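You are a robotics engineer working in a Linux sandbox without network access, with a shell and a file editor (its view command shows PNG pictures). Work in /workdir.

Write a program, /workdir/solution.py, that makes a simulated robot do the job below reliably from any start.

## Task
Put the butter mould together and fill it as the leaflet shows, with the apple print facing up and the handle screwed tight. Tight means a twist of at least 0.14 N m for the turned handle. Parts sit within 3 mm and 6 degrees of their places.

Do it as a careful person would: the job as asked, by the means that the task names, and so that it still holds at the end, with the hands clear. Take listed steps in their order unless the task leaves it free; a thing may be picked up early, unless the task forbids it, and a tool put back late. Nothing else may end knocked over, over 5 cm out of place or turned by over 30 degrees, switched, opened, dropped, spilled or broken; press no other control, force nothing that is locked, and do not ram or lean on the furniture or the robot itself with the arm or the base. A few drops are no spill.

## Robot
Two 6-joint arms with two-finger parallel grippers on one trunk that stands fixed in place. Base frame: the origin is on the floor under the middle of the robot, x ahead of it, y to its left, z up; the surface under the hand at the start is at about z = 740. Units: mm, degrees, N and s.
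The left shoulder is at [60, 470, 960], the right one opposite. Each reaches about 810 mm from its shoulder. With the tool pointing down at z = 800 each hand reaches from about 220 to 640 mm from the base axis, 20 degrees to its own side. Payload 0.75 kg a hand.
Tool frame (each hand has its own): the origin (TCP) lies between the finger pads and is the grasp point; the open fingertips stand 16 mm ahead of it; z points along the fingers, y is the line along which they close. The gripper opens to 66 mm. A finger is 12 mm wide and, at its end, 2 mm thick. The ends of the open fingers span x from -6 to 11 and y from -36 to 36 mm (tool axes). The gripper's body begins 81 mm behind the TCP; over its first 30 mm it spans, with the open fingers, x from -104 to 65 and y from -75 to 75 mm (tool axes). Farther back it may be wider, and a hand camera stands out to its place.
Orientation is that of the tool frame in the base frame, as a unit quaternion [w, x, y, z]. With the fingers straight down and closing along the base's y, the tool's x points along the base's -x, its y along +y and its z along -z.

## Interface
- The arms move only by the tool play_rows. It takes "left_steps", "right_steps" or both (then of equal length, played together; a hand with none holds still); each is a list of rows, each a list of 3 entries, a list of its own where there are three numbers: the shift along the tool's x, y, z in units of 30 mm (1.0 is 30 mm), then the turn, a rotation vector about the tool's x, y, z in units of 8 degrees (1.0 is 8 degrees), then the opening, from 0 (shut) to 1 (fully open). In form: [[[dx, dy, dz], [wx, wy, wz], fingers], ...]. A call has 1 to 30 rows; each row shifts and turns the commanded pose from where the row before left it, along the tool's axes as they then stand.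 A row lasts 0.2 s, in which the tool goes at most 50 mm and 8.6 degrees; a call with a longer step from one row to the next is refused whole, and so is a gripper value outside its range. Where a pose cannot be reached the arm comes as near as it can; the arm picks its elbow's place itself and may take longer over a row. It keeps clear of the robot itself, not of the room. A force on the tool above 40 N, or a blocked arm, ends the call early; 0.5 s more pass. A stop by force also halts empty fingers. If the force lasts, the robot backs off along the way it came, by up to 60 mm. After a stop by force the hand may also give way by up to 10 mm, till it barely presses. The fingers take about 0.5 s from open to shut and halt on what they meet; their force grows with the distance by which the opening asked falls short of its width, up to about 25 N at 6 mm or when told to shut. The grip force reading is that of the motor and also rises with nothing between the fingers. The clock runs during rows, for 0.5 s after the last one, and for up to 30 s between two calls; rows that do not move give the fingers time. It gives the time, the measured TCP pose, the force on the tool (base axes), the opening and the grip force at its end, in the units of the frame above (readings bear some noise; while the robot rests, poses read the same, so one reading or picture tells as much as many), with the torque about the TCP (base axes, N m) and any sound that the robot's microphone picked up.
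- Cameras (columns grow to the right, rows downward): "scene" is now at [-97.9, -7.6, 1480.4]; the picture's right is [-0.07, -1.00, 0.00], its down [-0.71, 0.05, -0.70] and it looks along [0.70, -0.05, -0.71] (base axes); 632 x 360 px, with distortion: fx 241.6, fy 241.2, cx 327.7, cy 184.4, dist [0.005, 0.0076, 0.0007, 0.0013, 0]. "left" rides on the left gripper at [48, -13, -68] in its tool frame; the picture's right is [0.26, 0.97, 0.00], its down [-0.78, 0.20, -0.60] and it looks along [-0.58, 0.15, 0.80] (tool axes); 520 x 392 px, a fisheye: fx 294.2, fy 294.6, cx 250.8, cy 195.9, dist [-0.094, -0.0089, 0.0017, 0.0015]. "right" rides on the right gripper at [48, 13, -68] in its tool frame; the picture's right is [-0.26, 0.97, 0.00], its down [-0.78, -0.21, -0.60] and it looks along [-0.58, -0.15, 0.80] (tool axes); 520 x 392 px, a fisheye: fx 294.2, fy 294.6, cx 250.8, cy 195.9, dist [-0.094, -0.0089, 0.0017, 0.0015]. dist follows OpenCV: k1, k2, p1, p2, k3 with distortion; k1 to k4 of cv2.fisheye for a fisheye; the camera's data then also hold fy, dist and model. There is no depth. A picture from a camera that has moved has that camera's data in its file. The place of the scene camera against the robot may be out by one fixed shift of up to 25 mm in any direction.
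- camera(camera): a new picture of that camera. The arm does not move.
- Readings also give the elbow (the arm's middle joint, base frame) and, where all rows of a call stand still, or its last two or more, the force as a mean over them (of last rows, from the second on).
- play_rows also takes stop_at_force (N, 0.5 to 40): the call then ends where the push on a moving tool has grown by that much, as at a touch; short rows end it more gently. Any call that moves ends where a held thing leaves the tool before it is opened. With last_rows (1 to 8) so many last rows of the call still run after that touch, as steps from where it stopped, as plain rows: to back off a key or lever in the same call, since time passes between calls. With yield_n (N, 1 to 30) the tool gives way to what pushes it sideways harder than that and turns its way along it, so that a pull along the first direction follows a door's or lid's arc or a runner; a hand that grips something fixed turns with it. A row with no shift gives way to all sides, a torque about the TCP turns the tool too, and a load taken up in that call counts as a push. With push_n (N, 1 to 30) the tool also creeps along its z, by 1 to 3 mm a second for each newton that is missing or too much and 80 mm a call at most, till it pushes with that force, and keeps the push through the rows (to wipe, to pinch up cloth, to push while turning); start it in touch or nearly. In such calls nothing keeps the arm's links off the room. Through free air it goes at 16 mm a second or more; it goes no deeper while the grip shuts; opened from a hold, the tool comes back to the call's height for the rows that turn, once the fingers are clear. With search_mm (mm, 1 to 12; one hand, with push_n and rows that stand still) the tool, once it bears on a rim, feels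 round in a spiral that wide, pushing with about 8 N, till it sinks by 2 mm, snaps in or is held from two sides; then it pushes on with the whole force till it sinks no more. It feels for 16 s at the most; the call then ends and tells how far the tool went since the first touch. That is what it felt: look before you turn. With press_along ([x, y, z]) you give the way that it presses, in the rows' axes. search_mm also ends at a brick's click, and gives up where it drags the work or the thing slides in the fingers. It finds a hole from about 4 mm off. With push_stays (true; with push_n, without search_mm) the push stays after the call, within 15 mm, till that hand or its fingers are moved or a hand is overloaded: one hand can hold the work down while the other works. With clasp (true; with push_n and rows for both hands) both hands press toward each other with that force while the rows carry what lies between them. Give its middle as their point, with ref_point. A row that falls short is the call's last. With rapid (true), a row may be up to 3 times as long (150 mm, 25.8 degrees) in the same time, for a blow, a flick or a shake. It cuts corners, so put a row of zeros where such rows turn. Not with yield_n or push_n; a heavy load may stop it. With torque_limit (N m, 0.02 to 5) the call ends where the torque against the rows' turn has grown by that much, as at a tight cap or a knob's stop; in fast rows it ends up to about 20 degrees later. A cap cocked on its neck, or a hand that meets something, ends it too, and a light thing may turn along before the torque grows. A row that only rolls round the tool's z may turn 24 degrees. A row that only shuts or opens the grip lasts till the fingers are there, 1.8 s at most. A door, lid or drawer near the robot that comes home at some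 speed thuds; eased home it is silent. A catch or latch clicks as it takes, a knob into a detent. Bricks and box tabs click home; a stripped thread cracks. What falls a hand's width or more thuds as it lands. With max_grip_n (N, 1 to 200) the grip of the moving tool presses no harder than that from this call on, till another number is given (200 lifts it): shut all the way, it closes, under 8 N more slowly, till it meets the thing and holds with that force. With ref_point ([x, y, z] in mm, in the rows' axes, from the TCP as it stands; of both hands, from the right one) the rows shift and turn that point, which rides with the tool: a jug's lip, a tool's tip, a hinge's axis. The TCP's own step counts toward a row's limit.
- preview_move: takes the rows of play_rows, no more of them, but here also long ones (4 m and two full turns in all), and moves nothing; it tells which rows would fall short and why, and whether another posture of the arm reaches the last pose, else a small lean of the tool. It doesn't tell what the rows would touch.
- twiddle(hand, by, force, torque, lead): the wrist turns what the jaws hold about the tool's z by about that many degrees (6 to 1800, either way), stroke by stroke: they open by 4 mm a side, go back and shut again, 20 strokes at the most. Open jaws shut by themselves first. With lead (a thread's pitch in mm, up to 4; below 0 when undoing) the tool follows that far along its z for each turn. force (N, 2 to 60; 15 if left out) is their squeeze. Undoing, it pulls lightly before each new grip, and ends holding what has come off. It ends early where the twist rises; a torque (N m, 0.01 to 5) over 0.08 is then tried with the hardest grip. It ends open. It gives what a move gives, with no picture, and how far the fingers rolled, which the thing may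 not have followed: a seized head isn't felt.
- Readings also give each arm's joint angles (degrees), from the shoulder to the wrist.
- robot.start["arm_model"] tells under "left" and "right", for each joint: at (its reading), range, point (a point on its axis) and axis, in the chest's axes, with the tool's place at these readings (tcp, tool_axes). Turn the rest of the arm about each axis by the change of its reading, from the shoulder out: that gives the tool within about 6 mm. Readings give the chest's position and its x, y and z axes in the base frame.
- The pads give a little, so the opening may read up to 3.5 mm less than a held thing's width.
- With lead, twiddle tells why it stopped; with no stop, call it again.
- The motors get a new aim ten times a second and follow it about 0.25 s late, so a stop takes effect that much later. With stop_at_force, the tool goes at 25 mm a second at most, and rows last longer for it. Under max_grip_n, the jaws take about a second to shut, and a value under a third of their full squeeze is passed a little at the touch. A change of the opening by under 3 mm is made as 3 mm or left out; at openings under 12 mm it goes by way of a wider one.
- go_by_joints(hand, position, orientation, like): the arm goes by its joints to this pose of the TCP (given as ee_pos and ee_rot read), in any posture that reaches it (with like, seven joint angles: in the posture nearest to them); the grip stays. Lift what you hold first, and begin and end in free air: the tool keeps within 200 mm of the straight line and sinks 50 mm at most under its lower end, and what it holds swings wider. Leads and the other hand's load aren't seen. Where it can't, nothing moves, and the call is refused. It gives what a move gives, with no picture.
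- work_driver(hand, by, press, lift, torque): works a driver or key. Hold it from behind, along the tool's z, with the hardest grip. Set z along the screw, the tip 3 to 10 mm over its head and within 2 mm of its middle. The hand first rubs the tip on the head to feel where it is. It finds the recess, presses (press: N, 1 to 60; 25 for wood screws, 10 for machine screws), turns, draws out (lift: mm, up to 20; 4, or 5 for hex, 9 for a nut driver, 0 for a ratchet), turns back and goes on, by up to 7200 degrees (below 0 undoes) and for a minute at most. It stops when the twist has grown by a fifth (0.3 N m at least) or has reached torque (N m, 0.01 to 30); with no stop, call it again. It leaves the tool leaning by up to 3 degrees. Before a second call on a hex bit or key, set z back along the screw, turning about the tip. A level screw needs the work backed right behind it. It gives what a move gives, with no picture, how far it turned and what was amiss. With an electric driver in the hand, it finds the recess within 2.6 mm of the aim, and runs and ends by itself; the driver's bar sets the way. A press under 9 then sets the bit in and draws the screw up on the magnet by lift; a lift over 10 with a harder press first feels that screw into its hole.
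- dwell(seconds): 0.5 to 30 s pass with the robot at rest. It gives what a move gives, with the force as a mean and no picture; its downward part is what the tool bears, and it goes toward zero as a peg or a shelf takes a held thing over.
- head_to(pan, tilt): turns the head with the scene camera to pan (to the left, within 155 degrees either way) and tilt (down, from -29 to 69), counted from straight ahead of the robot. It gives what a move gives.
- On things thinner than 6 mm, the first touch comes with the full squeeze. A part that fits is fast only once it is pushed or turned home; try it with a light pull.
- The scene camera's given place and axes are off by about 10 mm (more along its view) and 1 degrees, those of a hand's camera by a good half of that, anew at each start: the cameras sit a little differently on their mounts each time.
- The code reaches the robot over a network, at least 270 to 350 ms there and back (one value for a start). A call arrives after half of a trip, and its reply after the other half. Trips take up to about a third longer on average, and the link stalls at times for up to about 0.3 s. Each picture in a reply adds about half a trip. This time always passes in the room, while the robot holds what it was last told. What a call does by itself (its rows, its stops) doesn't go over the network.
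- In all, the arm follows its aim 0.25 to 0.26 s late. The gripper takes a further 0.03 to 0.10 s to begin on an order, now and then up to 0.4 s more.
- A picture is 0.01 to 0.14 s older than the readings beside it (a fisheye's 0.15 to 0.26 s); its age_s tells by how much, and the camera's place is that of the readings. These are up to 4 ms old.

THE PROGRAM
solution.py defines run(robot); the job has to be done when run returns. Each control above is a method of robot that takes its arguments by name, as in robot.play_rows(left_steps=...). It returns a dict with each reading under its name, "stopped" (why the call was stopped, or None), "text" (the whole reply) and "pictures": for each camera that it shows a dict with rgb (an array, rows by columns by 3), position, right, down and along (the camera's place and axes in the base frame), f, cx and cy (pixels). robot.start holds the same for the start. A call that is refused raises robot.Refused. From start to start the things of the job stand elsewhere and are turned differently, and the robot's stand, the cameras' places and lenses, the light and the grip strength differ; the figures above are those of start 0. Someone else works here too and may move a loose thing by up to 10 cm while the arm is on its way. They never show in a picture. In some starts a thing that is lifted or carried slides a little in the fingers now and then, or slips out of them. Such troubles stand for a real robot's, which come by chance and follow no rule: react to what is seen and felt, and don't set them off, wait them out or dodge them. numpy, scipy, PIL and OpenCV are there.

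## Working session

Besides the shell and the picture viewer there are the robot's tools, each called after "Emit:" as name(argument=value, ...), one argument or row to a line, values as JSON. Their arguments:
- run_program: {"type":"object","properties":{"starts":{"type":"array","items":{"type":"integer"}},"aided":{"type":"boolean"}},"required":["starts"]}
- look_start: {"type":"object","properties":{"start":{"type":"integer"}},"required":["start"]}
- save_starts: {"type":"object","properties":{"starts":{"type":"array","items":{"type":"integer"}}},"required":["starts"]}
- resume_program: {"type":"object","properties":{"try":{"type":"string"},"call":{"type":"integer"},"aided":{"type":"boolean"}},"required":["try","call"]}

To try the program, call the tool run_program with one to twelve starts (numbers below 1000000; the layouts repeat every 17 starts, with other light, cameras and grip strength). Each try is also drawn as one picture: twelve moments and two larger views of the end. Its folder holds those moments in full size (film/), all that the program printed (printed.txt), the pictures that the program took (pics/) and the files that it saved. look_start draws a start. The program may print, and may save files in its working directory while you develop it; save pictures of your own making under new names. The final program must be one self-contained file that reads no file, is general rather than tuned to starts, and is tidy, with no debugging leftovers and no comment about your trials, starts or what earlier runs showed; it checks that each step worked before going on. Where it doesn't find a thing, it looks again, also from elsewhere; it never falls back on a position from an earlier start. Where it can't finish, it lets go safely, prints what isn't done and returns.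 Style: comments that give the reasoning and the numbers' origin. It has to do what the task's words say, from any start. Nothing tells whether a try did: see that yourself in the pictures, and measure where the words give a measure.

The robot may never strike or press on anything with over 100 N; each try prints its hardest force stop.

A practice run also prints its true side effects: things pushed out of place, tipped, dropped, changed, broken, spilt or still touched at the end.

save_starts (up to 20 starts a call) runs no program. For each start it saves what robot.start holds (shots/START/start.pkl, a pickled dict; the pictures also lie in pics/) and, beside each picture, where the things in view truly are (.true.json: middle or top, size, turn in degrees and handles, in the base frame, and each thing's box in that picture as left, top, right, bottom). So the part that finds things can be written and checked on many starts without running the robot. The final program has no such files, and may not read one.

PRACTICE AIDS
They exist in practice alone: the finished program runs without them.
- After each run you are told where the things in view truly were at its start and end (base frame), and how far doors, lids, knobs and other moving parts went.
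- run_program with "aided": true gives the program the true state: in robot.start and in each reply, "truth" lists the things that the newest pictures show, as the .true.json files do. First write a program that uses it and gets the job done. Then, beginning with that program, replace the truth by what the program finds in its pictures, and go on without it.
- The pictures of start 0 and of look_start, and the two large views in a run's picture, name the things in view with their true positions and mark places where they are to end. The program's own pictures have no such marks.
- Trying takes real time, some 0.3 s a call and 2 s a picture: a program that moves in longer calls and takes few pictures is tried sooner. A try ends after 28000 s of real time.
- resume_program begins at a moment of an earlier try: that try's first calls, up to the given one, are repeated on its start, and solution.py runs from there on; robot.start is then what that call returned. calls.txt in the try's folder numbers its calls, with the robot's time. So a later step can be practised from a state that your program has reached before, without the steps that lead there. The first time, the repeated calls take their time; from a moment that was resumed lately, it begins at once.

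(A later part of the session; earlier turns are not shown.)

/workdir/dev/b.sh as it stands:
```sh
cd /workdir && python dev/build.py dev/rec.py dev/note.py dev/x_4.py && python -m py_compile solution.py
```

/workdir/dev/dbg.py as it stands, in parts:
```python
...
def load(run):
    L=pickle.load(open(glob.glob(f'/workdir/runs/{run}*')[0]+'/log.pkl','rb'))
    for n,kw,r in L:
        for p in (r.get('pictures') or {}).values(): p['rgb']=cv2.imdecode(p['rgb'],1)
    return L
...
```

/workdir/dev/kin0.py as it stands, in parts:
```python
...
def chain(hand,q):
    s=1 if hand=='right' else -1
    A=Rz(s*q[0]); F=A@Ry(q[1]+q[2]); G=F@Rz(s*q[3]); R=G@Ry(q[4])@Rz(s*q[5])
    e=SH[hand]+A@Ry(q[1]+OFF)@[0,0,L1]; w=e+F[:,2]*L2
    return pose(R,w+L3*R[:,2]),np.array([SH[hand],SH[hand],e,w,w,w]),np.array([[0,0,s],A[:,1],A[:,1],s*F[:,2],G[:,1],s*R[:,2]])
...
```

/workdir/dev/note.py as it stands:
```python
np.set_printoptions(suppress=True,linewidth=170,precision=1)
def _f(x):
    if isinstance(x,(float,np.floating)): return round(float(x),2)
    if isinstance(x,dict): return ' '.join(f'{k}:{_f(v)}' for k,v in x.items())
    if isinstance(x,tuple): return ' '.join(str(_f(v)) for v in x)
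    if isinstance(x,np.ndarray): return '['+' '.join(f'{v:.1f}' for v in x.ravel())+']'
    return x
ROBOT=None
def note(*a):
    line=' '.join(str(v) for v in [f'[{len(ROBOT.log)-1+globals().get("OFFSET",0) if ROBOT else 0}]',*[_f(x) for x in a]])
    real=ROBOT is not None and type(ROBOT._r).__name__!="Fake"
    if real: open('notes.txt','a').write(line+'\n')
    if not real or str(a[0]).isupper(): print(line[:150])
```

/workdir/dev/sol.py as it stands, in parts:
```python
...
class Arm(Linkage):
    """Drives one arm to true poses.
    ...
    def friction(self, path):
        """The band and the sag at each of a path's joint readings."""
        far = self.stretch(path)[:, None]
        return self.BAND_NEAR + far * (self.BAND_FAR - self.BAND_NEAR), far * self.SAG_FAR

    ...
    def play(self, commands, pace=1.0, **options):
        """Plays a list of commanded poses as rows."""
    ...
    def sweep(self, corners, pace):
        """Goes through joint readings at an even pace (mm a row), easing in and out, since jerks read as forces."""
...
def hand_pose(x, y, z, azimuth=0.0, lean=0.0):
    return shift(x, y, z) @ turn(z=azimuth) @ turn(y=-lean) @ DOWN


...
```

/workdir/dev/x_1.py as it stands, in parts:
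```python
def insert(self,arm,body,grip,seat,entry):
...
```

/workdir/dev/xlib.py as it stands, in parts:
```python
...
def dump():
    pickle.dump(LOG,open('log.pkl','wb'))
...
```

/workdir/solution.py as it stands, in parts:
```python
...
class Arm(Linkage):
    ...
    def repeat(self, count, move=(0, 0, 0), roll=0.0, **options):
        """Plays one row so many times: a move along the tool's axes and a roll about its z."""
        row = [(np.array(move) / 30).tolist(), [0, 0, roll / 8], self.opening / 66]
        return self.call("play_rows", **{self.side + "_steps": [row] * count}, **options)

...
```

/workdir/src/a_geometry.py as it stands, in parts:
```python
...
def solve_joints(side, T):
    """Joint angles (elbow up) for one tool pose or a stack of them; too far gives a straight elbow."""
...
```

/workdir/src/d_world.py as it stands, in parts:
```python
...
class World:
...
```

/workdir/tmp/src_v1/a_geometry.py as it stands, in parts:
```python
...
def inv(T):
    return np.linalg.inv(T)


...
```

View /workdir/tmp/b.png

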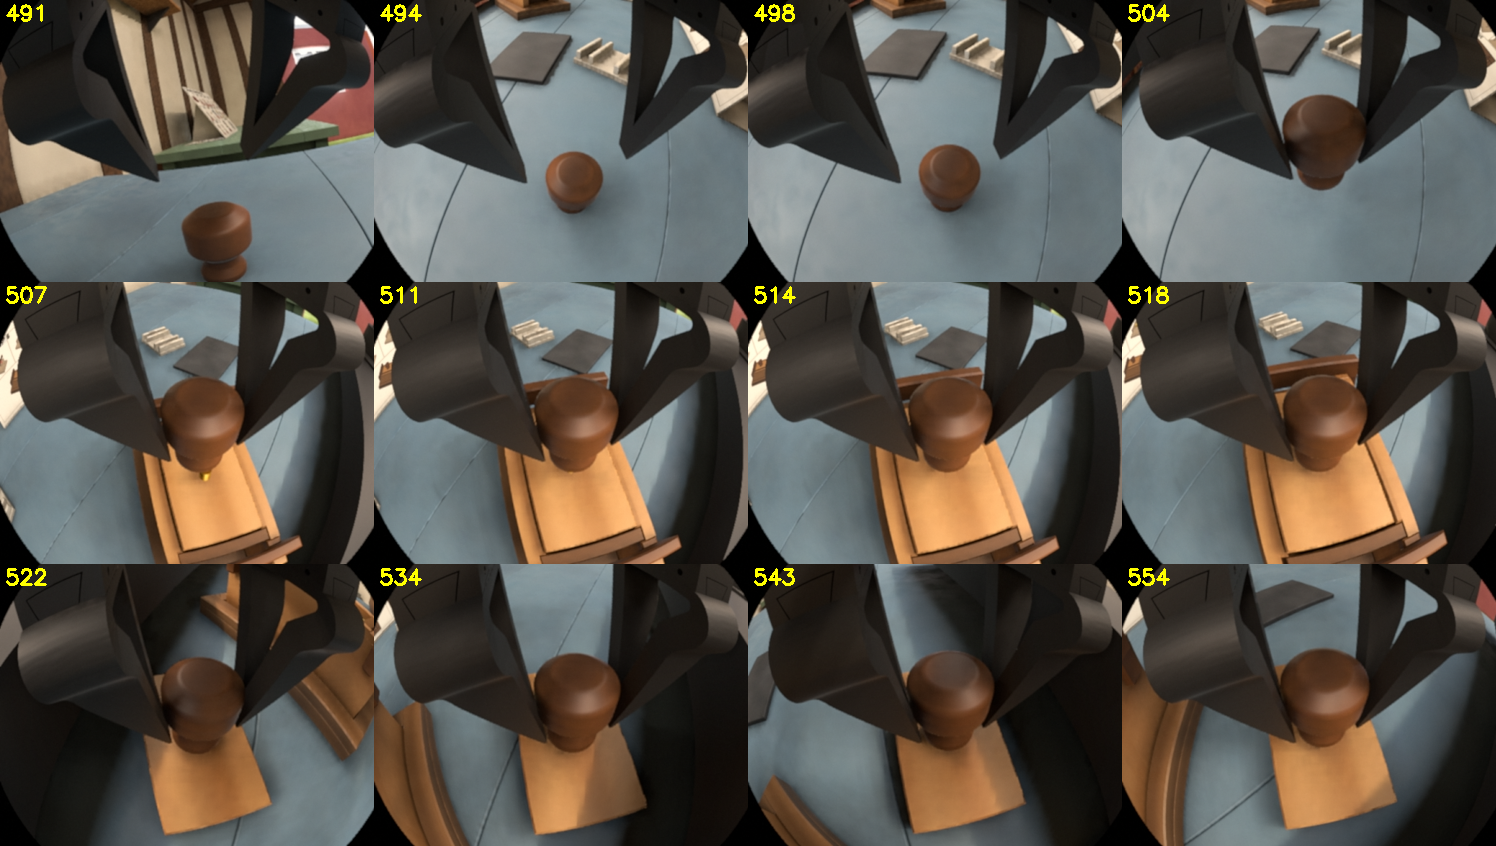

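View /workdir/tmp/a.png

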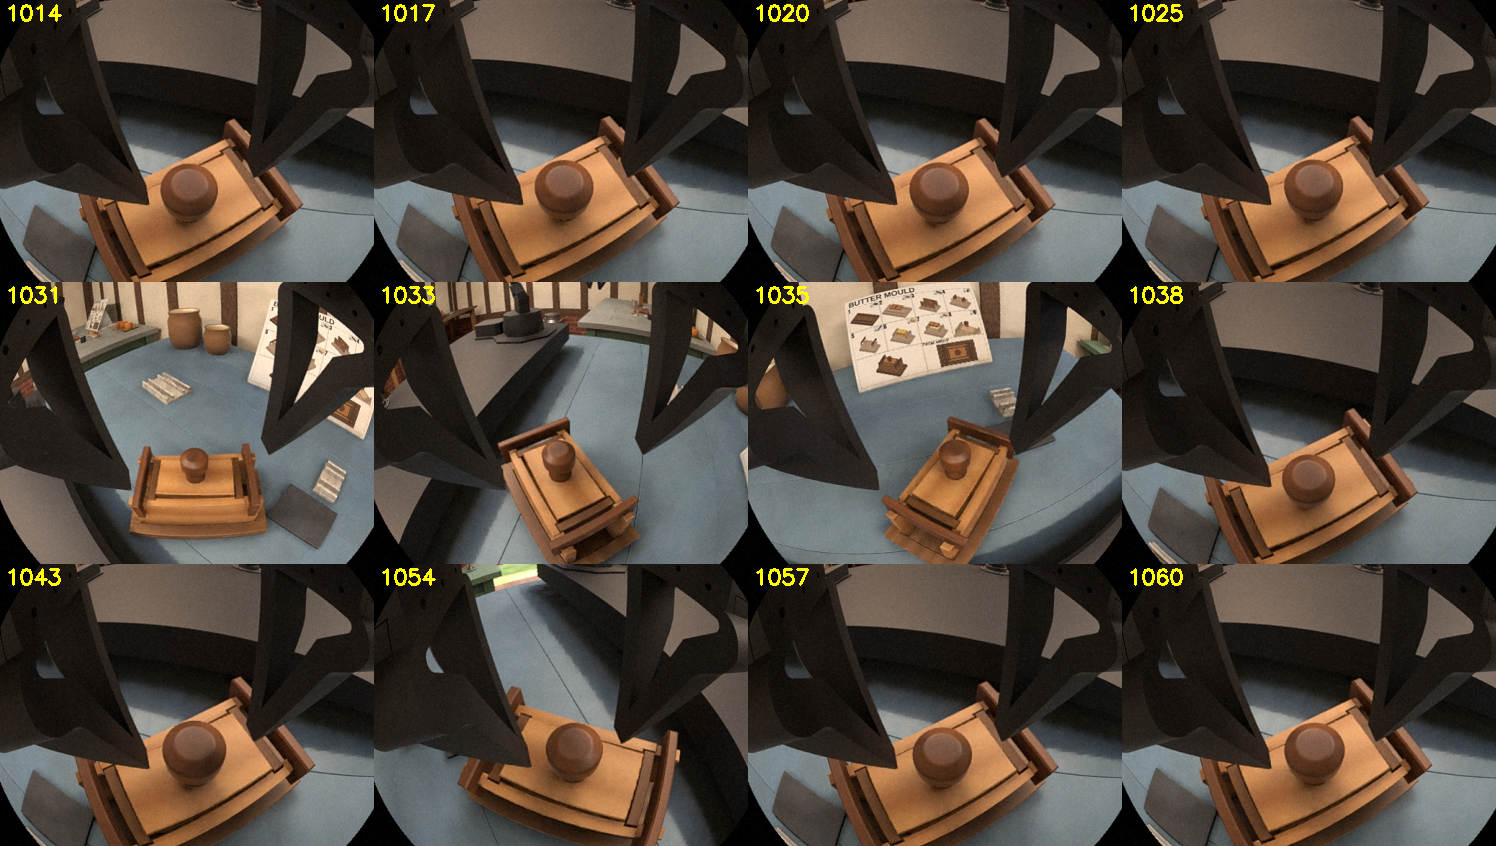

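```bash
cd /workdir; grep -n "note(" src/*.py | cut -c1-210; echo; tail -62 runs/052_start167/notes.txt | cut -c1-150
```

```text
src/e_find.py:175:        note("tumble", kind, score[k], middles[k], unstep(pose(R[k]))[3:])
src/e_find.py:275:    note("find", [k for k, _ in members], best[1] and best[0], best[1] and best[1][0].middle())
src/e_find.py:285:    note("find in", kind, holder.kind, score)
src/f_arm.py:84:                note("FORCE", why[:18], self.side, self.q)
src/f_arm.py:160:        note("feel", str(self.reply["stopped"])[28:70], self.reply.get(f"the {self.side} tool went since the first touch"))
src/h_job.py:201:                note("LOST", body.kind)
src/h_job.py:268:        note("confirm", body.kind, share, unstep(inv(was) @ inv(arm.pose()) @ body.pose()))
src/h_job.py:290:        note("hold", share, unstep(inv(arm.held.local @ arm.grip.after)))
src/h_job.py:324:            note("at grip", unstep(inv(above(0)) @ arm.pose()))
src/h_job.py:343:        note("gripped", arm.width, arm.reply[arm.side + "_gripper_force"])
src/h_job.py:371:                note("WEDGED", held, arm.width)
src/h_job.py:388:        note("set down", unstep(inv(goal) @ body.pose()))
src/h_job.py:422:            note("mould", [(b.kind, round(float(seen[b]), 2)) for b in self.base.group() if seen.get(b) is not None])
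src/h_job.py:451:            note("wait", miss())
src/h_job.py:455:                note("hover", miss())
src/h_job.py:468:                note("down", height, miss(), np.array(arm.reply[arm.side + "_force"]))
src/h_job.py:473:                note("lag", miss())
src/h_job.py:478:            note("end", miss())
src/h_job.py:484:                    note("centred", miss())
src/h_job.py:487:            note("AGAIN", body.kind, miss())
src/h_job.py:510:        note("seated", body.kind, share, unstep(inv(seat()) @ body.pose()), [b.lean for b in self.fitted("side")])
src/h_job.py:520:        note("STRAIGHTEN", arm and arm.side)
src/h_job.py:548:            note("twist", arm.q[5], np.array(twists) * 100)
src/h_job.py:556:        note("stroke", arm.side, start, tight, unstep(inv(self.seats("handle")[0]) @ handle.local))
src/i_steps.py:88:        note("nearer", body.kind, direct, cost, act.__name__, arm and (arm.side, unstep(inv(member.pose()) @ poses[k]), grip.skew))
src/i_steps.py:118:        note("site", k, unstep(sites[k])[[0, 1, 5]], cost[k], [b.kind for b, n in zip(movable, near[:, k]) if n])
src/i_steps.py:144:            note("plan", kind, cost, arm and (arm.side, unstep(grip.after), grip.skew))
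src/i_steps.py:163:        note("REFIT", unstep(end.local))
src/i_steps.py:192:        note("inspect", [(b.kind, unstep(b.local).round(1).tolist()[:3]) for b in self.base.group()[1:]])
src/i_steps.py:243:                note("TROUBLE", trouble)

[356] hold 0.81 [0.8 -0.1 0.9 0.1 0.1 0.1]
[356] mould [('side', 0.86), ('side', 0.91), ('clamp', 0.99), ('clamp', 0.99)]
[356] end [-0.1 1.0 11.0 0.3 -0.0 0.0]
[359] seated press 0.98 [0.5 0.8 0.0 -0.4 -0.1 -0.0] [0, 0]
[359] plan handle inf None
[359] nearer handle inf 1.09 carry right [-16.7 15.8 31.4 -80.1 61.6 -80.1] 0
[363] confirm handle 0.96 [0.3 0.5 -1.6 0.1 -0.0 -0.0]
[366] confirm handle 0.97 [0.1 0.2 0.3 -0.0 -0.0 0.0]
[368] at grip [0.0 0.4 -1.2 -0.1 -0.3 -0.1]
[369] gripped 32.4 28.6
[371] hold 0.95 [-0.3 0.2 -0.9 0.1 -1.6 -0.2]
[373] hold 0.0 [-0.3 0.2 -0.9 0.1 -1.6 -0.2]
[376] set down [-0.9 -0.9 1.2 0.2 0.5 0.3]
[379] confirm handle 0.9 [0.2 0.1 0.4 0.0 0.0 0.1]
[379] plan handle 0.0 right [0.0 0.0 29.5 127.3 127.3 -0.0] 0
[381] confirm handle 0.92 [-0.9 -0.2 0.3 -0.0 0.0 -0.3]
[384] confirm handle 0.95 [-0.1 -0.1 0.1 -0.0 0.0 0.0]
[386] at grip [-0.2 0.0 2.0 -0.1 0.2 -0.1]
[387] gripped 30.8 28.9
[389] hold 0.88 [-0.4 0.1 2.6 -0.1 0.3 -0.0]
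[392] hold 0.86 [-0.5 0.1 2.9 -0.0 0.4 0.0]
[392] mould [('base', 0.88), ('side', 0.87), ('side', 0.78), ('end', 0.87), ('end', 1.0), ('press', 0.65), ('clamp', 0.93), ('clamp', 0.84)]
[392] wait [-4.5 -3.1 40.3 -0.0 1.3 -0.3]
[396] hold 0.86 [-0.5 0.1 2.9 -0.0 0.4 -0.0]
[396] mould [('base', 0.89), ('side', 0.77), ('side', 0.79), ('end', 0.95), ('end', 0.92), ('press', 0.91), ('clamp', 0.97), ('clamp', 0.84)]
[396] hover [-0.1 -0.2 22.1 -0.0 0.1 -0.1]
[398] hold 0.87 [-0.5 0.1 2.9 -0.0 0.5 -0.0]
[398] mould [('base', 0.92), ('side', 0.91), ('side', 0.9), ('end', 0.91), ('end', 0.86), ('press', 0.95), ('clamp', 0.98), ('clamp', 0.86)]
[398] hover [-0.3 0.5 13.9 0.2 0.1 0.0]
[399] down 6.5 [-0.5 0.7 4.4 0.2 -0.1 0.1] [0.3 0.4 -2.4]
[400] down -1 [-0.9 0.2 2.2 0.1 0.1 -0.3] [-6.2 -9.5 -1.5]
[401] hold 0.89 [-0.5 0.1 3.0 0.0 0.3 -0.0]
[401] mould [('base', 0.91), ('side', 0.78), ('side', 0.89), ('end', 0.96), ('end', 0.91), ('press', 0.72), ('clamp', 0.94), ('clamp', 0.86)]
[401] end [-0.6 0.4 2.3 0.1 0.1 -0.2]
[404] seated handle 0.88 [-0.3 0.0 0.6 -0.2 0.1 -0.1] [0, 0]
[406] confirm handle 0.89 [-0.7 -0.5 0.7 0.0 0.0 -0.0]
[408] confirm handle 0.92 [0.0 0.1 -0.1 0.0 -0.1 0.0]
[411] at grip [0.1 1.0 1.4 -0.2 -0.2 -0.0]
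[412] gripped 31.1 29.1
[417] confirm handle 0.93 [0.4 0.7 0.4 0.1 0.0 -0.0]
[417] stroke right -149.4 False [-0.1 0.4 -0.7 0.3 -0.1 -0.0]
[420] confirm handle 0.89 [-0.1 0.2 0.5 -0.0 -0.1 0.0]
[422] confirm handle 0.92 [0.1 0.1 0.0 0.1 -0.1 0.0]
[425] at grip [0.8 1.0 0.5 0.1 0.3 0.2]
[426] gripped 32.4 29.1
[431] confirm handle 0.9 [0.6 0.7 0.4 0.2 -0.0 -0.0]
[431] stroke right -149.37 False [-0.1 0.2 -1.7 0.4 -0.4 0.2]
[434] confirm handle 0.94 [-0.3 0.4 0.3 -0.0 0.0 0.0]
[437] confirm handle 0.96 [0.1 -0.0 0.2 -0.0 -0.1 0.0]
[440] at grip [0.8 -0.7 -1.6 0.2 0.1 0.3]
[441] gripped 32.4 29.1
[446] confirm handle 0.9 [0.9 0.4 0.3 -0.0 0.0 -0.0]
[446] stroke right -149.4 False [-0.3 0.1 -2.9 0.3 -0.4 0.4]
[449] confirm handle 0.96 [0.1 0.2 0.6 0.0 -0.0 0.0]
[452] confirm handle 0.96 [-0.2 0.2 0.0 -0.0 -0.1 0.0]
[453] at grip [-0.2 0.1 0.8 -0.1 -0.2 0.2]
[454] gripped 30.8 28.7
[462] twist 5.29 [6.3 22.0 15.9 18.0 25.8 28.0 30.9]
[465] confirm handle 0.93 [0.6 -0.3 0.4 -0.1 0.1 0.0]
[465] stroke right -149.1 True [-0.1 -0.2 -3.0 0.4 -0.3 0.6]
[471] inspect [('side', [-0.4, -36.5, 14.6]), ('side', [-0.0, 35.3, 14.6]), ('end', [57.2, -1.1, 25.4]), ('end', [-57.2, -0.4, 25.4]), ('butter', [-0.
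[473] memory 278
```

```bash
cd /workdir; cp solution.py tmp/solution_054.py; sh dev/b.sh; cat dev/rec.py dev/x_4.py dev/lj.py dev/replay.py; sed -n 170,260p runs/054_start200/calls.txt | sed 's/play_rows/p/; s/camera/CAM/; s/ s / /' | tr '\n' ';'
```

```text
import pickle as _pickle
def _packed(r):
    r=dict(r)
    if r.get('pictures'):
        r['pictures']={k:{**p,'rgb':cv2.imencode('.png',np.asarray(p['rgb']))[1]} for k,p in r['pictures'].items()}
    return r
class Recorder:
    def __init__(s,robot):
        s._r=robot;s.start=robot.start;s.Refused=robot.Refused;s.pack=dict if type(robot).__name__=='Fake' else _packed
        s.log=[('start',{},s.pack(robot.start))];s.truth=robot.start.get('truth')
    def __getattr__(s,name):
        f=getattr(s._r,name)
        def g(**kw):
            r=f(**kw);s.log.append((name,kw,s.pack(r)))
            if r.get('truth'): s.truth=r['truth']
            return r
        return g
    def dump(s):
        import resource
        note('memory',resource.getrusage(0).ru_maxrss>>10)
        _pickle.dump(s.log,open('log.pkl','wb'))
RESUME=None
def checkpoint(J):
    if not hasattr(J.robot,"_r") or type(J.robot._r).__name__=="Fake": return
    W=J.world;r=J.robot;J.robot=None
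    for a in J.arms: a.robot=None;a.reply={k:v for k,v in a.reply.items() if k!='pictures'}
    class P(_pickle.Pickler):
        def persistent_id(s,o):
            if isinstance(o,type) and o.__name__ in globals() and globals()[o.__name__] is o: return ('g',o.__name__)
            if isinstance(o,Shape): return ('s',[k for k,v in SHAPES.items() if v is o][0])
    P(open(f'ck{len(r.log)-1+OFFSET}.pkl','wb')).dump(J)
    J.robot=r
    for a in J.arms: a.robot=r
OFFSET=0
def restore(robot,path):
    global OFFSET
    class U(_pickle.Unpickler):
        def persistent_load(s,i): return globals()[i[1]] if i[0]=='g' else SHAPES[i[1]]
    J=U(open(path,'rb')).load();J.__dict__.setdefault('homes',{});J.world.__dict__.setdefault('balked',[]);J.__dict__.setdefault('rightings',2);J.robot=robot;OFFSET=int(path.split('ck')[-1][:-4])
    for a in J.arms: a.robot=robot
    return J
_run=run;_Job=Job
def run(robot):
    global ROBOT
    ROBOT=robot=Recorder(robot)
    if RESUME:
        J=restore(robot,RESUME);J.survey0=J.survey
        def first(*a): del J.survey,J.calibrate,J.survey0
        J.survey=first;J.calibrate=lambda:None
        _Job.__init__=lambda s,r:None;_Job.__new__=lambda c,*a:J
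    try: _run(robot)
    except SystemExit: note('END')
    finally: robot.dump()
"load a checkpoint's job with the current code: J,G=lj(run,ck)"
import sys;sys.path.insert(0,'/workdir/dev')
from replay import *
def lj(run,ck):
    G={};exec(compile(open('/workdir/solution.py').read(),'solution.py','exec'),G)
    return G['restore'](None,glob.glob(f'/workdir/runs/{run}*')[0]+f'/ck{ck}.pkl'),G
"replay a logged run through the current solution.py: replay(run, hook)"
import sys;sys.path.insert(0,'/workdir/dev')
import dbg
from dbg import *
class Done(BaseException): pass
class Fake:
    class Refused(Exception): pass
    def __init__(s,L,stop): s.L=L;s.start=L[0][2];s.i=1;s.last=s.start;s.stop=stop
    def __getattr__(s,name):
        def g(**kw):
            if s.i>=len(s.L) or s.i>=s.stop: raise Done()
            if name=='camera':
                while s.L[s.i][0]!='camera': s.i+=1;print('skipped',s.i)
            elif s.L[s.i][0]=='camera': print('extra',s.i);return s.last
            r=s.L[s.i][2];s.i+=1
            if 'left_ee_pos' in r: s.last=r
            return r
        return g
def replay(run,stop=10**9,patch=None,quiet=0,own=False):
    src=open(glob.glob(f'/workdir/runs/{run}*')[0]+'/solution.py' if own else '/workdir/solution.py').read()
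    G={};exec(compile(src,'solution.py','exec'),G);F=Fake(load(run),stop)
    G['Recorder'].dump=lambda s:None
    n0=G['note'];G['note']=lambda *a:n0(*a) if F.i>quiet else None
    W0=G['World'].__init__
    def init(s): W0(s);G['WORLD']=s
    G['World'].__init__=init
    P0=G['Picture'].__init__;G['PICS']={}
    def pinit(s,*a,**k): P0(s,*a,**k);s.index=F.i;G['PICS']={**dict(list(G['PICS'].items())[-3:]),F.i:s}
    G['Picture'].__init__=pinit
    G['F']=F
    if patch: patch(G)
    try: G['run'](F)
    except Done: pass
    except G['Trouble'] as e: print('Trouble',e)
    return G
def trace(G,lo,hi,z=1.5):
    "print details of matches and draw overlays for pictures lo..hi"
    S=G['Sighting'];r0=S.refine;ims=G['IMS']=[]
    def refine(s,T,cov,x):
        r=r0(s,T,cov,x)
        if lo<=s.picture.index<=hi:
            kind=[k for k,v in G['SHAPES'].items() if v is s.shape]
            print('   ',s.picture.index,kind,'n',len(s.points),'view %.2f'%s.in_view,'x0',x,'x',r[0],'share %.2f col %.2f'%(r[3],s.colour_share(T@step(r[0]))))
        return r
    S.refine=refine
    o0=G['World'].observe
    def observe(s,p,*a,**k):
        r=o0(s,p,*a,**k)
        if lo<=p.index<=hi:
            im=overlay(s,p,z);cv2.putText(im,str(p.index),(5,20),0,.6,(0,255,255),2);ims.append(im)
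        return r
    G['World'].observe=observe
if __name__=='__main__':
    lo,hi=int(sys.argv[2]),int(sys.argv[3]);z=float(sys.argv[4]) if len(sys.argv)>4 else 1.5
    G=replay(sys.argv[1],hi+1,lambda G:trace(G,lo,hi,z),lo,own='own' in sys.argv)
    if G['IMS']: montage(G['IMS'],min(len(G['IMS']),2 if z>1.2 else 3))
170 544.3 p;171 544.6 CAM;172 551.5 p;173 551.9 CAM;174 559.6 p;175 564.7 p;176 569.1 p;177 573.4 p;178 573.8 CAM;179 581.9 p;180 582.3 CAM;181 589.3 p;182 593.0 p;183 593.4 CAM;184 600.3 p;185 604.0 p;186 607.6 p;187 611.3 p;188 611.7 CAM;189 618.4 p;190 622.3 p;191 625.9 p;192 629.6 p;193 630.0 CAM;194 636.8 p;195 637.2 CAM;196 644.9 p;197 649.7 p;198 654.4 p;199 658.6 p;200 659.0 CAM;201 664.3 p;202 670.2 p;203 670.6 CAM;204 675.7 p;205 676.0 CAM;206 683.4 p;207 687.3 p;208 691.0 p;209 691.3 CAM;210 697.9 p;211 701.5 p;212 703.2 p;213 708.3 p;214 708.6 CAM;215 719.1 p;216 721.6 p;217 721.9 CAM;218 729.9 p;219 733.8 p;220 737.5 p;221 741.1 p;222 741.5 CAM;223 748.8 p;224 752.4 p;225 752.8 CAM;226 760.8 p;227 766.1 p;228 771.0 p;229 775.7 p;230 793.3 p;231 794.7 p;232 795.0 CAM;233 803.0 p;234 803.4 CAM;235 809.8 p;236 813.9 p;237 817.6 p;238 821.2 p;239 821.6 CAM;240 827.8 p;241 831.5 p;242 835.2 p;243 838.9 p;244 839.2 CAM;245 846.3 p;246 851.2 p;247 856.0 p;248 856.4 CAM;249 861.1 p;250 867.0 p;251 867.3 CAM;252 876.0 p;253 881.6 p;254 882.0 CAM;255 886.9 p;256 890.8 p;257 894.5 p;258 898.3 p;259 898.7 CAM;260 904.8 p;
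```

Emit:
run_program(
  starts=[200,204],
)

```text
start 200: the program ran to its end; ended at 1961 s after 590 calls; force stops 8, the hardest at 40 N; side effects: none; picture: runs/055_start200/film.png
truly, at the start (base frame, mm): mould base middle [568.0, 59.0, 756.0], turned -6.0 degrees; apple print board middle [356.0, 81.0, 746.0], turned -175.0 degrees; grooved side middle [507.0, 331.0, 786.0], turned -94.0 degrees; end board middle [556.0, -173.0, 781.0], turned 24.0 degrees; mould clamp middle [419.0, -312.0, 759.0], turned 78.0 degrees; grooved side middle [562.0, 327.0, 786.0], turned 86.0 degrees; end board middle [604.0, -152.0, 781.0], turned 24.0 degrees; mould clamp middle [600.0, -285.0, 759.0], turned 19.0 degrees; butter block middle [281.0, -69.0, 762.0], turned -110.0 degrees; pressing board middle [402.0, 342.0, 755.0], turned 74.0 degrees; turned handle middle [520.0, -305.0, 757.0], turned -138.0 degrees; butter slate middle [445.0, -170.0, 743.0], turned -90.0 degrees; short rack middle [580.0, -163.0, 750.0], turned -66.0 degrees
truly, at the end (base frame, mm): mould base middle [331.0, -31.0, 756.0], turned 2.0 degrees; grooved side middle [332.0, -67.0, 792.0], turned 1.0 degrees; end board middle [388.0, -29.0, 797.0], turned -179.0 degrees; mould clamp middle [405.0, -29.0, 824.0], turned -179.0 degrees; grooved side middle [330.0, 5.0, 792.0], turned -179.0 degrees; end board middle [274.0, -32.0, 797.0], turned -179.0 degrees; mould clamp middle [257.0, -32.0, 824.0], turned -179.0 degrees; pressing board middle [331.0, -31.0, 835.0], turned 179.0 degrees; turned handle middle [331.0, -31.0, 857.0], turned 175.0 degrees
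[94] FORCE stopped in row 8 ( left [-47.1 53.7 62.8 35.0 42.4 -62.9]
[95] FORCE stopped in row 14  left [-47.0 53.5 62.8 35.9 42.2 -63.1]
[96] TROUBLE stopped in row 22 (left hand): the force on the tool passed its limit at 40 N (the readings are from after the stop); the commanded pose 
Mishap: stopped in row 22 (left hand): the force on the tool passed its limit at 40 N (the readings are from after the stop); the commanded pose is now the measured one. Looking again.
[97] FORCE stopped in row 5 ( left [-47.0 53.3 62.8 36.1 43.3 -62.9]
[98] FORCE stopped in row 13  left [-47.0 52.4 62.7 35.5 44.1 -62.1]
[99] TROUBLE stopped in row 24 (left hand): the force on the tool passed its limit at 40 N (the readings are from after the stop); the commanded pose 
Mishap: stopped in row 24 (left hand): the force on the tool passed its limit at 40 N (the readings are from after the stop); the commanded pose is now the measured one. Looking again.
[100] FORCE stopped in row 4 ( left [-47.1 51.8 63.4 36.3 44.5 -62.1]
[101] FORCE stopped in row 15  left [-47.1 51.5 62.4 34.8 47.0 -60.0]
[276] TROUBLE the end is not seen in its seat
Mishap: the end is not seen in its seat. Looking again.
The mould is put together and filled, and its handle is tight.

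start 204: the program ran to its end; ended at 1706 s after 512 calls; force stops 0; side effects: none; picture: runs/055_start204/film.png
truly, at the start (base frame, mm): mould base middle [554.0, -38.0, 756.0], turned 99.0 degrees; apple print board middle [392.0, 120.0, 746.0], turned 152.0 degrees; grooved side middle [603.0, 261.0, 786.0], turned -103.0 degrees; end board middle [534.0, -257.0, 781.0], turned -22.0 degrees; mould clamp middle [594.0, -395.0, 759.0], turned -104.0 degrees; grooved side middle [658.0, 248.0, 786.0], turned 77.0 degrees; end board middle [583.0, -276.0, 781.0], turned -22.0 degrees; mould clamp middle [573.0, -486.0, 759.0], turned 89.0 degrees; butter block middle [359.0, -119.0, 762.0], turned 78.0 degrees; pressing board middle [484.0, 362.0, 755.0], turned -132.0 degrees; turned handle middle [660.0, -269.0, 757.0], turned -129.0 degrees; butter slate middle [445.0, -270.0, 743.0], turned -90.0 degrees; short rack middle [559.0, -267.0, 750.0], turned -112.0 degrees; long rack middle [630.0, 254.0, 750.0], turned -103.0 degrees
truly, at the end (base frame, mm): mould base middle [327.0, -18.0, 756.0], turned 135.0 degrees; grooved side middle [301.0, -43.0, 792.0], turned -45.0 degrees; end board middle [367.0, -58.0, 797.0], turned 135.0 degrees; mould clamp middle [275.0, 35.0, 824.0], turned -45.0 degrees; grooved side middle [353.0, 7.0, 792.0], turned 135.0 degrees; end board middle [287.0, 23.0, 797.0], turned 134.0 degrees; mould clamp middle [379.0, -70.0, 824.0], turned 135.0 degrees; butter block middle [326.0, -18.0, 798.0], turned 135.0 degrees; pressing board middle [326.0, -17.0, 835.0], turned -47.0 degrees; turned handle middle [326.0, -17.0, 857.0], turned 125.0 degrees
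The mould is put together and filled, and its handle is tight.
```

```bash
cd /workdir/dev; cat > pp.py <<'E'
"tool poses and joints from a run's pictures: pp.py RUN lo hi"
import sys,glob,json,os,numpy as np
G={};exec(compile(open('/workdir/solution.py').read(),'solution.py','exec'),G)
def toolpose(f):
    d=json.load(open(f));side=f.split('_')[-1][:-5]
    U,_,V=np.linalg.svd(np.c_[d['right'],d['down'],d['along']])
    return side,G['pose'](U@V,d['position'])@np.linalg.inv(G['step'](G['Linkage'].MOUNT[side]))
if __name__=='__main__':
  fs=sorted(glob.glob(f'/workdir/runs/{sys.argv[1]}*/pics/*t.json'),key=lambda f:int(os.path.basename(f).split('_')[0]))
  for f in fs:
    n=int(os.path.basename(f).split('_')[0])
    if int(sys.argv[2])<=n<=int(sys.argv[3]):
        s,T=toolpose(f);print(n,s[0],T[:3,3],G['solve_joints'](s,T))
E
python pp.py 054_start200 950 1070; python pp.py 054_start200 300 450
python - <<'E'
import sys;sys.path.insert(0,'/workdir/dev')
import pickle,glob,collections,numpy as np
L=pickle.load(open('/workdir/runs/055_start200/log.pkl','rb'))
for i in range(92,104): 
    r=L[i][2]
    if 'right_ee_pos' in r: print(i,r['right_ee_pos'],r['left_ee_pos'],r['left_force'],r['left_gripper_width'])
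for f in sorted(glob.glob('/workdir/runs/05[25]*/log.pkl')):
    L=pickle.load(open(f,'rb'))
    c=collections.Counter()
    for i,(n,kw,r) in enumerate(L):
        w=r.get('stopped') or next((k for k in r if 'reach' in k),None)
        if w:
            import re
            c[re.sub(r'[\d.]+','#',w)[:75]+('*' if 'now the measured' in w else '')]+=1
    print(f[14:26],dict(c))
E
```

```text
952 r [ 554.6 -393.4  797. ] [   8.3   41.4   78.3    1.4   61.2 -109.6]
955 r [351.4  -6.9 914.2] [ 57.4  43.1  51.6   1.   85.3 105. ]
958 r [340.9  -8.8 887.3] [ 58.4  43.7  55.6   0.7  82.5 105.4]
963 r [341.1  -7.6 884.1] [ 58.3  43.7  56.2   1.   81.4 105.1]
967 r [340.8  -8.7 880.2] [ 58.3  43.9  56.7   1.   81.1 105.1]
970 r [339.5  -9.  866.1] [ 58.4  44.4  58.5   1.1  78.7 105.1]
973 r [338.2  -8.9 908.2] [ 58.5  42.7  53.6   1.1  85.7 105.3]
976 r [339.4  -7.4 912.5] [  58.6   42.4   53.2    0.7   85.7 -149.2]
981 r [341.7  -8.1 908.2] [  58.2   42.2   54.4    1.2   84.2 -150.1]
988 r [341.8  -8.  918. ] [ 58.1  41.9  53.1   1.4  85.7 159.7]
991 r [343.2  -6.2 910.9] [  58.1   42.5   53.3    1.5   84.7 -150. ]
996 r [341.7  -6.8 908.2] [  58.2   42.    54.8    1.2   83.4 -150. ]
1007 r [345.1  -1.6 920.5] [ 58.3  42.   52.4   1.1  84.4 159.5]
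1010 r [344.3  -2.1 918.5] [  58.2   42.4   52.1    1.5   84.9 -150.2]
1014 r [344.6  -2.5 916.7] [  58.2   41.9   53.4    1.4   83.6 -150. ]
1017 r [345.1  -2.7 913.1] [  58.2   42.1   53.6    1.3   83.3 -150.1]
1020 r [343.9  -3.4 912.2] [  58.1   42.5   53.1    1.5   84.1 -150.2]
1025 r [345.8  -3.2 912.3] [  58.    42.6   52.8    1.3   84.1 -150.3]
1031 r [ 279.   -86.3 1007.2] [59.7  8.9 89.5  1.4 70.1  0.9]
1033 r [376.3 -77.2 976. ] [ 46.8  27.4  67.8  11.3  81.2 -73.2]
1035 r [262.   13.2 981. ] [70.5 31.1 60.4 -8.5 83.6 72.3]
1038 r [343.2  -1.3 927.7] [  58.5   41.1   52.7    1.    84.4 -150.1]
1043 r [343.   -5.2 903.8] [  58.2   42.7   54.4    1.2   83.2 -149.9]
1054 r [346.2  -1.4 914.5] [ 58.2  42.8  52.1   1.1  84.4 160.5]
1057 r [344.4  -4.6 911.7] [  58.2   42.8   52.7    1.1   84.7 -150. ]
1060 r [345.5  -3.6 908.7] [  58.    42.7   53.3    1.4   83.6 -150.5]
1065 r [345.8  -1.9 912.5] [  58.2   42.4   53.2    1.2   83.4 -150.2]
1069 r [346.2  -2.7 912.1] [  58.    42.5   53.2    1.4   83.6 -150.4]
300 l [300.6 -13.5 859.8] [-63.6  45.5  57.7   0.1  79.  -19.9]
304 r [ 560.2 -171.8  853.9] [26.6 57.2 37.2 12.3 86.4 94. ]
309 r [ 559.8 -178.5  840.4] [26.4 55.  43.9 11.4 80.9 93.1]
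318 r [ 518.8 -193.1  858.3] [ 27.3  39.7  69.5  11.1  67.2 115.9]
320 r [ 575.9 -178.2  854.5] [ 24.4  54.4  43.2  15.7  78.6 -66.3]
323 r [ 572.9 -180.1  841.7] [ 24.4  52.9  48.7  15.7  73.8 -67.8]
330 r [ 572.3 -180.5  839.7] [ 24.4  53.1  48.6  15.8  73.9 -68. ]
332 r [382.7 -48.3 918.4] [53.4 28.2 78.1 -2.6 59.5 11.9]
337 r [383.2 -46.9 901.1] [53.2 29.6 79.2 -1.8 57.2 12. ]
342 r [383.9 -46.9 894.8] [53.2 29.9 80.  -2.  55.7 12.2]
350 r [383.6 -46.4 843. ] [53.2 34.1 83.5 -2.  48.1 13. ]
353 r [383.9 -47.1 887.7] [53.1 30.6 80.1 -1.9 55.4 13. ]
355 r [ 518.9 -186.1  853.9] [ 32.7  47.2  55.8  -2.5  80.9 125.6]
358 r [ 519.6 -189.9  839.3] [ 32.5  47.3  58.4  -3.   77.6 125.5]
365 r [ 520.1 -189.8  838.7] [ 32.5  47.5  58.2  -3.2  77.7 125.6]
368 r [306.4  30.9 911.8] [64.  42.6 53.  -0.5 80.7 22. ]
373 r [302.4  33.9 903.2] [64.4 42.5 55.  -0.2 78.2 22.4]
378 r [302.3  33.2 897.2] [64.4 42.7 55.7 -0.4 77.4 22.5]
380 r [302.6  33.7 890.7] [64.4 43.  56.3 -0.4 76.4 22.4]
382 r [303.3  35.3 906.5] [64.5 42.8 53.8 -0.6 79.1 22.4]
388 r [302.8  33.6 904.3] [64.4 42.7 54.3 -0.4 78.9 22.5]
393 r [303.3  33.7 897.2] [64.3 43.1 55.  -0.4 77.9 22.3]
398 r [303.2  37.  899.2] [64.5 43.1 54.6 -0.3 77.6 22.4]
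401 r [304.8  36.6 901.6] [64.4 42.9 54.5 -0.4 77.6 22.5]
403 r [304.6  36.3 895.4] [64.4 43.1 55.4 -0.6 76.6 22.5]
407 r [306.6  41.2 913.9] [64.5 42.5 52.9 -0.6 78.2 22.5]
412 r [304.3  38.3 913.3] [64.5 42.5 53.  -0.6 79.1 22.3]
417 r [302.9  38.  898.9] [64.6 43.3 54.3 -0.4 77.6 22.8]
420 r [303.6  39.1 902.4] [64.5 43.4 53.4 -0.2 78.3 22.4]
423 r [303.8  38.4 903.5] [64.6 43.1 53.7 -0.5 78.1 22.7]
424 r [303.7  38.3 903.6] [64.6 43.1 53.8 -0.5 78.1 22.7]
428 r [306.2  43.2 917.8] [64.6 43.1 51.1 -0.6 79.6 22.6]
433 r [305.1  36.6 908.3] [64.3 42.6 53.8 -0.4 78.5 22.3]
438 r [305.6  35.7 901.7] [64.3 43.2 54.  -0.6 78.3 22.4]
443 r [306.1  35.8 903.1] [64.2 42.8 54.4 -0.3 77.8 21.8]
447 r [305.6  37.5 906.6] [64.3 42.9 53.6 -0.3 78.4 22.3]
448 r [305.7  37.6 906.8] [64.3 42.9 53.5 -0.3 78.4 22.3]
92 [283.7, -620.7, 993.9] [541.9, 65.4, 782.8] [5.3, -6.6, -12.3] 57.8
93 [283.8, -620.7, 994.2] [543.7, 64.8, 787.5] [14.0, -14.7, -16.4] 57.8
94 [283.9, -620.7, 994.3] [544.6, 62.8, 790.9] [-3.4, 5.2, -0.9] 57.8
95 [283.9, -620.7, 994.3] [547.0, 62.6, 794.5] [-3.2, 4.0, -2.8] 57.8
96 [284.0, -620.7, 994.3] [547.2, 62.4, 796.1] [-3.4, 3.9, -2.8] 57.8
97 [284.0, -620.7, 994.3] [546.8, 65.9, 796.0] [-2.5, 2.9, -1.4] 57.8
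98 [284.1, -620.7, 994.3] [547.0, 66.0, 805.1] [-5.2, 4.9, -0.4] 57.8
99 [284.1, -620.7, 994.3] [546.1, 66.6, 809.6] [-4.2, 4.5, -1.1] 57.8
100 [284.1, -620.7, 994.3] [546.4, 69.1, 808.0] [-1.5, 2.1, -2.2] 57.8
101 [284.2, -620.7, 994.3] [544.8, 71.2, 813.6] [-3.3, 3.3, -1.1] 57.8
102 [284.2, -620.7, 994.3] [548.1, 67.5, 863.4] [11.3, -11.8, -11.2] 57.8
103 [284.2, -620.7, 994.3] [545.9, 69.2, 902.2] [4.8, -5.0, -12.5] 57.8
052_start167 {'stopped in row # (left hand): it sank and bears again, or is held from two *': 1, 'stopped in row # (right hand): the torque grew by the amount asked; the com*': 1}
055_start200 {'stopped in row # (left hand): the force on the tool passed its limit at # N*': 8, 'stopped in row # (left hand): it sank and bears again, or is held from two *': 2, 'stopped in row # (right hand): the torque grew by the amount asked; the com*': 2}
055_start204 {'stopped in row # (right hand): the torque grew by the amount asked; the com*': 1}
```

```bash
cd /workdir/dev; cat x_band.py build.py; for r in ../runs/04[4579]* ../runs/05[25]*; do [ -f $r/notes.txt ] && echo -n "${r##*start}:$(grep -c ' hover ' $r/notes.txt)/$(grep -c ' wait ' $r/notes.txt) "; done
```

```text
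def run(robot):
    global ROBOT
    W=World();A=[Arm(W,robot,s) for s in('left','right')];rg=np.random.default_rng(1);out=[]
    def cmd(a,path): a.play([chain(a.side,q)[0] for q in path])
    for a,k in zip(A,(1,-1)):
        for name,P in(('near',(330,330,950,0,0)),('mid',(330,30,900,-50,0)),('far',(600,330,880,0,15))):
            x,y,z,az,ln=P;q0=solve_joints(a.side,hand_pose(x,k*y,z,k*az,ln))
            a.sweep([q0],25)
            R=[]
            for s in(1,-1,1,-1):
                d=s*np.array([1,1,-1,1,1,1])*np.array([1.5,2,2,2,2,2])
                cmd(a,np.linspace(solve_joints(a.side,a.command),q0+d,8)[1:]);R.append((q0+d-a.q)*np.sign(d))
            band=np.mean(R[1:3],0)/2+np.mean(R[2:],0)/2
            line=f'{a.side[0]} {name} band {band.round(2).tolist()}'
            for amp,n in((Arm.BAND,12),(band,12),(band*1.25,12),(band*1.5,12),(band*1.5,20)):
                E=[];F=[]
                for t in range(6):
                    cmd(a,np.linspace(solve_joints(a.side,a.command),q0+rg.choice([-1,1],6)*(band+0.5),4)[1:])
                    kk=np.arange(n+3)[:,None];path=q0+amp*np.minimum((n+2-kk)/n,1)*np.cos((kk+Arm.PHASE)*np.pi/2)
                    cmd(a,path);E.append(q0-a.q);F.append(chain(a.side,a.q)[0][:3,3])
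                F=np.array(F);F-=F.mean(0)
                out.append((a.side,name,band,amp,n,np.array(E),F))
                line+=' | %.1f %.1f'%(np.sqrt((F[:,:2]**2).sum(1).mean()),F[:,2].std())
            print(line)
        a.sweep([solve_joints(a.side,hand_pose(260,k*640,1000,k*40,0))],25)
    import pickle;pickle.dump(out,open('band.pkl','wb'))
import glob,sys
parts=sorted(glob.glob('/workdir/src/[a-y]_*.py'))
s=''.join(open(p).read() for p in parts).rstrip()+'\n'
open('/workdir/dev/sol.py','w').write(s+'\n\n'+open('/workdir/dev/note.py').read())
extra=''.join('\n\n'+open(a).read() for a in sys.argv[1:])
open('/workdir/solution.py','w').write(s+extra)
100:29/13 84:22/11 85:22/11 87:20/10 88:22/11 89:20/10 90:20/10 91:23/10 92:25/10 93:25/12 141:21/10 142:22/10 143:24/11 144:22/11 151:22/11 94:23/11 95:20/10 96:22/11 97:22/11 98:24/12 99:23/11 145:25/12 146:22/11 147:39/16 148:20/10 149:22/11 150:23/11 152:24/11 153:22/11 154:23/11 155:20/10 168:27/13 164:14/6 167:22/11 169:38/18 170:22/11 171:23/11 172:22/11 173:20/10 174:24/12 175:28/14 176:20/10 177:22/11 181:22/11 200:24/11 204:20/10 
```

```bash
cd /workdir; cat > dev/x_band2.py <<'E'
def run(robot):
    W=World();A=[Arm(W,robot,s) for s in('left','right')];rg=np.random.default_rng(1);out=[]
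    def cmd(a,path): a.play([chain(a.side,q)[0] for q in path])
    park=lambda a,k:a.sweep([solve_joints(a.side,hand_pose(260,k*640,1000,k*40,0))],25)
    for a,k in zip(A,(1,-1)): park(a,k)
    for a,k in zip(A,(1,-1)):
        for name,q0 in(('near',[-40*k,10,95,0,70,0]),('mid',[-53*k,29,78,2*k,58,0]),('hov',[-58*k,42,53.5,-1.2*k,84,0]),('far',[-20*k,50,42,0,75,0])):
            q0=np.array(q0,float)
            a.sweep([q0],25)
            R=[]
            for s in(1,-1,1,-1):
                d=s*np.array([1,1,-1,1,1,1])*np.array([1.5,2.6,2,2,2,2])
                cmd(a,np.linspace(solve_joints(a.side,a.command),q0+d,8)[1:]);R.append((q0+d-a.q)*np.sign(d))
            band=np.mean(R[1:3],0)/2+np.mean(R[2:],0)/2
            nom,sag=(v[0] for v in a.friction(q0[None]))
            line=f'{a.side[0]} {name} band/nom {(band/nom).round(1).tolist()}'
            for f in(1.55,2.0,2.5):
                E=[];F=[]
                for t in range(6):
                    cmd(a,np.linspace(solve_joints(a.side,a.command),q0+sag+rg.choice([-1,1],6)*(band+0.5),4)[1:])
                    kk=np.arange(14)[:,None];path=q0+sag+f*nom*np.minimum((13-kk)/14,1)*np.cos((kk+Arm.PHASE)*np.pi/2)
                    cmd(a,path);E.append(q0-a.q);F.append(chain(a.side,a.q)[0][:3,3])
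                F=np.array(F);F-=F.mean(0)
                out.append((a.side,name,band,nom,f,np.array(E),F))
                line+=' | %.1f %.1f'%(np.sqrt((F[:,:2]**2).sum(1).mean()),F[:,2].std())
            open('band.txt','a').write(line+'\n')
        a.sweep([np.array([-20*k,10,90,0,70,0.])],25);park(a,k)
    import pickle;pickle.dump(out,open('band.pkl','wb'))
E
python dev/build.py dev/note.py dev/x_band2.py
```

```text
(no output)
```

Emit:
run_program(
  starts=[200,173],
)

```text
start 200: the program ran to its end; ended at 875 s after 335 calls; force stops 0; side effects: none; picture: runs/056_start200/film.png
truly, at the start (base frame, mm): mould base middle [568.0, 59.0, 756.0], turned -6.0 degrees; apple print board middle [356.0, 81.0, 746.0], turned -175.0 degrees; grooved side middle [507.0, 331.0, 786.0], turned -94.0 degrees; end board middle [556.0, -173.0, 781.0], turned 24.0 degrees; mould clamp middle [419.0, -312.0, 759.0], turned 78.0 degrees; grooved side middle [562.0, 327.0, 786.0], turned 86.0 degrees; end board middle [604.0, -152.0, 781.0], turned 24.0 degrees; mould clamp middle [600.0, -285.0, 759.0], turned 19.0 degrees; butter block middle [281.0, -69.0, 762.0], turned -110.0 degrees; pressing board middle [402.0, 342.0, 755.0], turned 74.0 degrees; turned handle middle [520.0, -305.0, 757.0], turned -138.0 degrees; butter slate middle [445.0, -170.0, 743.0], turned -90.0 degrees; short rack middle [580.0, -163.0, 750.0], turned -66.0 degrees
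truly, at the end (base frame, mm): mould base middle [568.0, 59.0, 756.0], turned -6.0 degrees; apple print board middle [356.0, 81.0, 746.0], turned -175.0 degrees; grooved side middle [507.0, 331.0, 786.0], turned -94.0 degrees; end board middle [556.0, -173.0, 781.0], turned 24.0 degrees; mould clamp middle [419.0, -312.0, 759.0], turned 78.0 degrees; grooved side middle [562.0, 327.0, 786.0], turned 86.0 degrees; end board middle [604.0, -152.0, 781.0], turned 24.0 degrees; mould clamp middle [600.0, -285.0, 759.0], turned 19.0 degrees; butter block middle [281.0, -69.0, 762.0], turned -110.0 degrees; pressing board middle [402.0, 342.0, 755.0], turned 74.0 degrees; turned handle middle [520.0, -305.0, 757.0], turned -138.0 degrees

start 173: the program ran to its end; ended at 865 s after 334 calls; force stops 0; side effects: none; picture: runs/056_start173/film.png
truly, at the start (base frame, mm): mould base middle [370.0, 253.0, 756.0], turned 21.0 degrees; apple print board middle [551.0, 85.0, 746.0], turned 37.0 degrees; grooved side middle [554.0, 326.0, 786.0], turned -89.0 degrees; end board middle [535.0, -19.0, 781.0], turned -11.0 degrees; mould clamp middle [526.0, -262.0, 759.0], turned 173.0 degrees; grooved side middle [610.0, 327.0, 786.0], turned 91.0 degrees; end board middle [586.0, -29.0, 781.0], turned -11.0 degrees; mould clamp middle [605.0, -275.0, 759.0], turned -13.0 degrees; butter block middle [455.0, -332.0, 762.0], turned 89.0 degrees; pressing board middle [483.0, 482.0, 755.0], turned 104.0 degrees; turned handle middle [608.0, -121.0, 757.0], turned 170.0 degrees; short rack middle [560.0, -24.0, 750.0], turned -101.0 degrees; long rack middle [582.0, 327.0, 750.0], turned -89.0 degrees; butter slate middle [445.0, -170.0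, 743.0], turned -90.0 degrees
truly, at the end (base frame, mm): mould base middle [370.0, 253.0, 756.0], turned 21.0 degrees; apple print board middle [551.0, 85.0, 746.0], turned 37.0 degrees; grooved side middle [554.0, 326.0, 786.0], turned -89.0 degrees; end board middle [535.0, -19.0, 781.0], turned -11.0 degrees; mould clamp middle [526.0, -262.0, 759.0], turned 173.0 degrees; grooved side middle [610.0, 327.0, 786.0], turned 91.0 degrees; end board middle [586.0, -29.0, 781.0], turned -11.0 degrees; mould clamp middle [605.0, -275.0, 759.0], turned -13.0 degrees; butter block middle [455.0, -332.0, 762.0], turned 89.0 degrees; pressing board middle [483.0, 482.0, 755.0], turned 104.0 degrees; turned handle middle [608.0, -121.0, 757.0], turned 170.0 degrees
```

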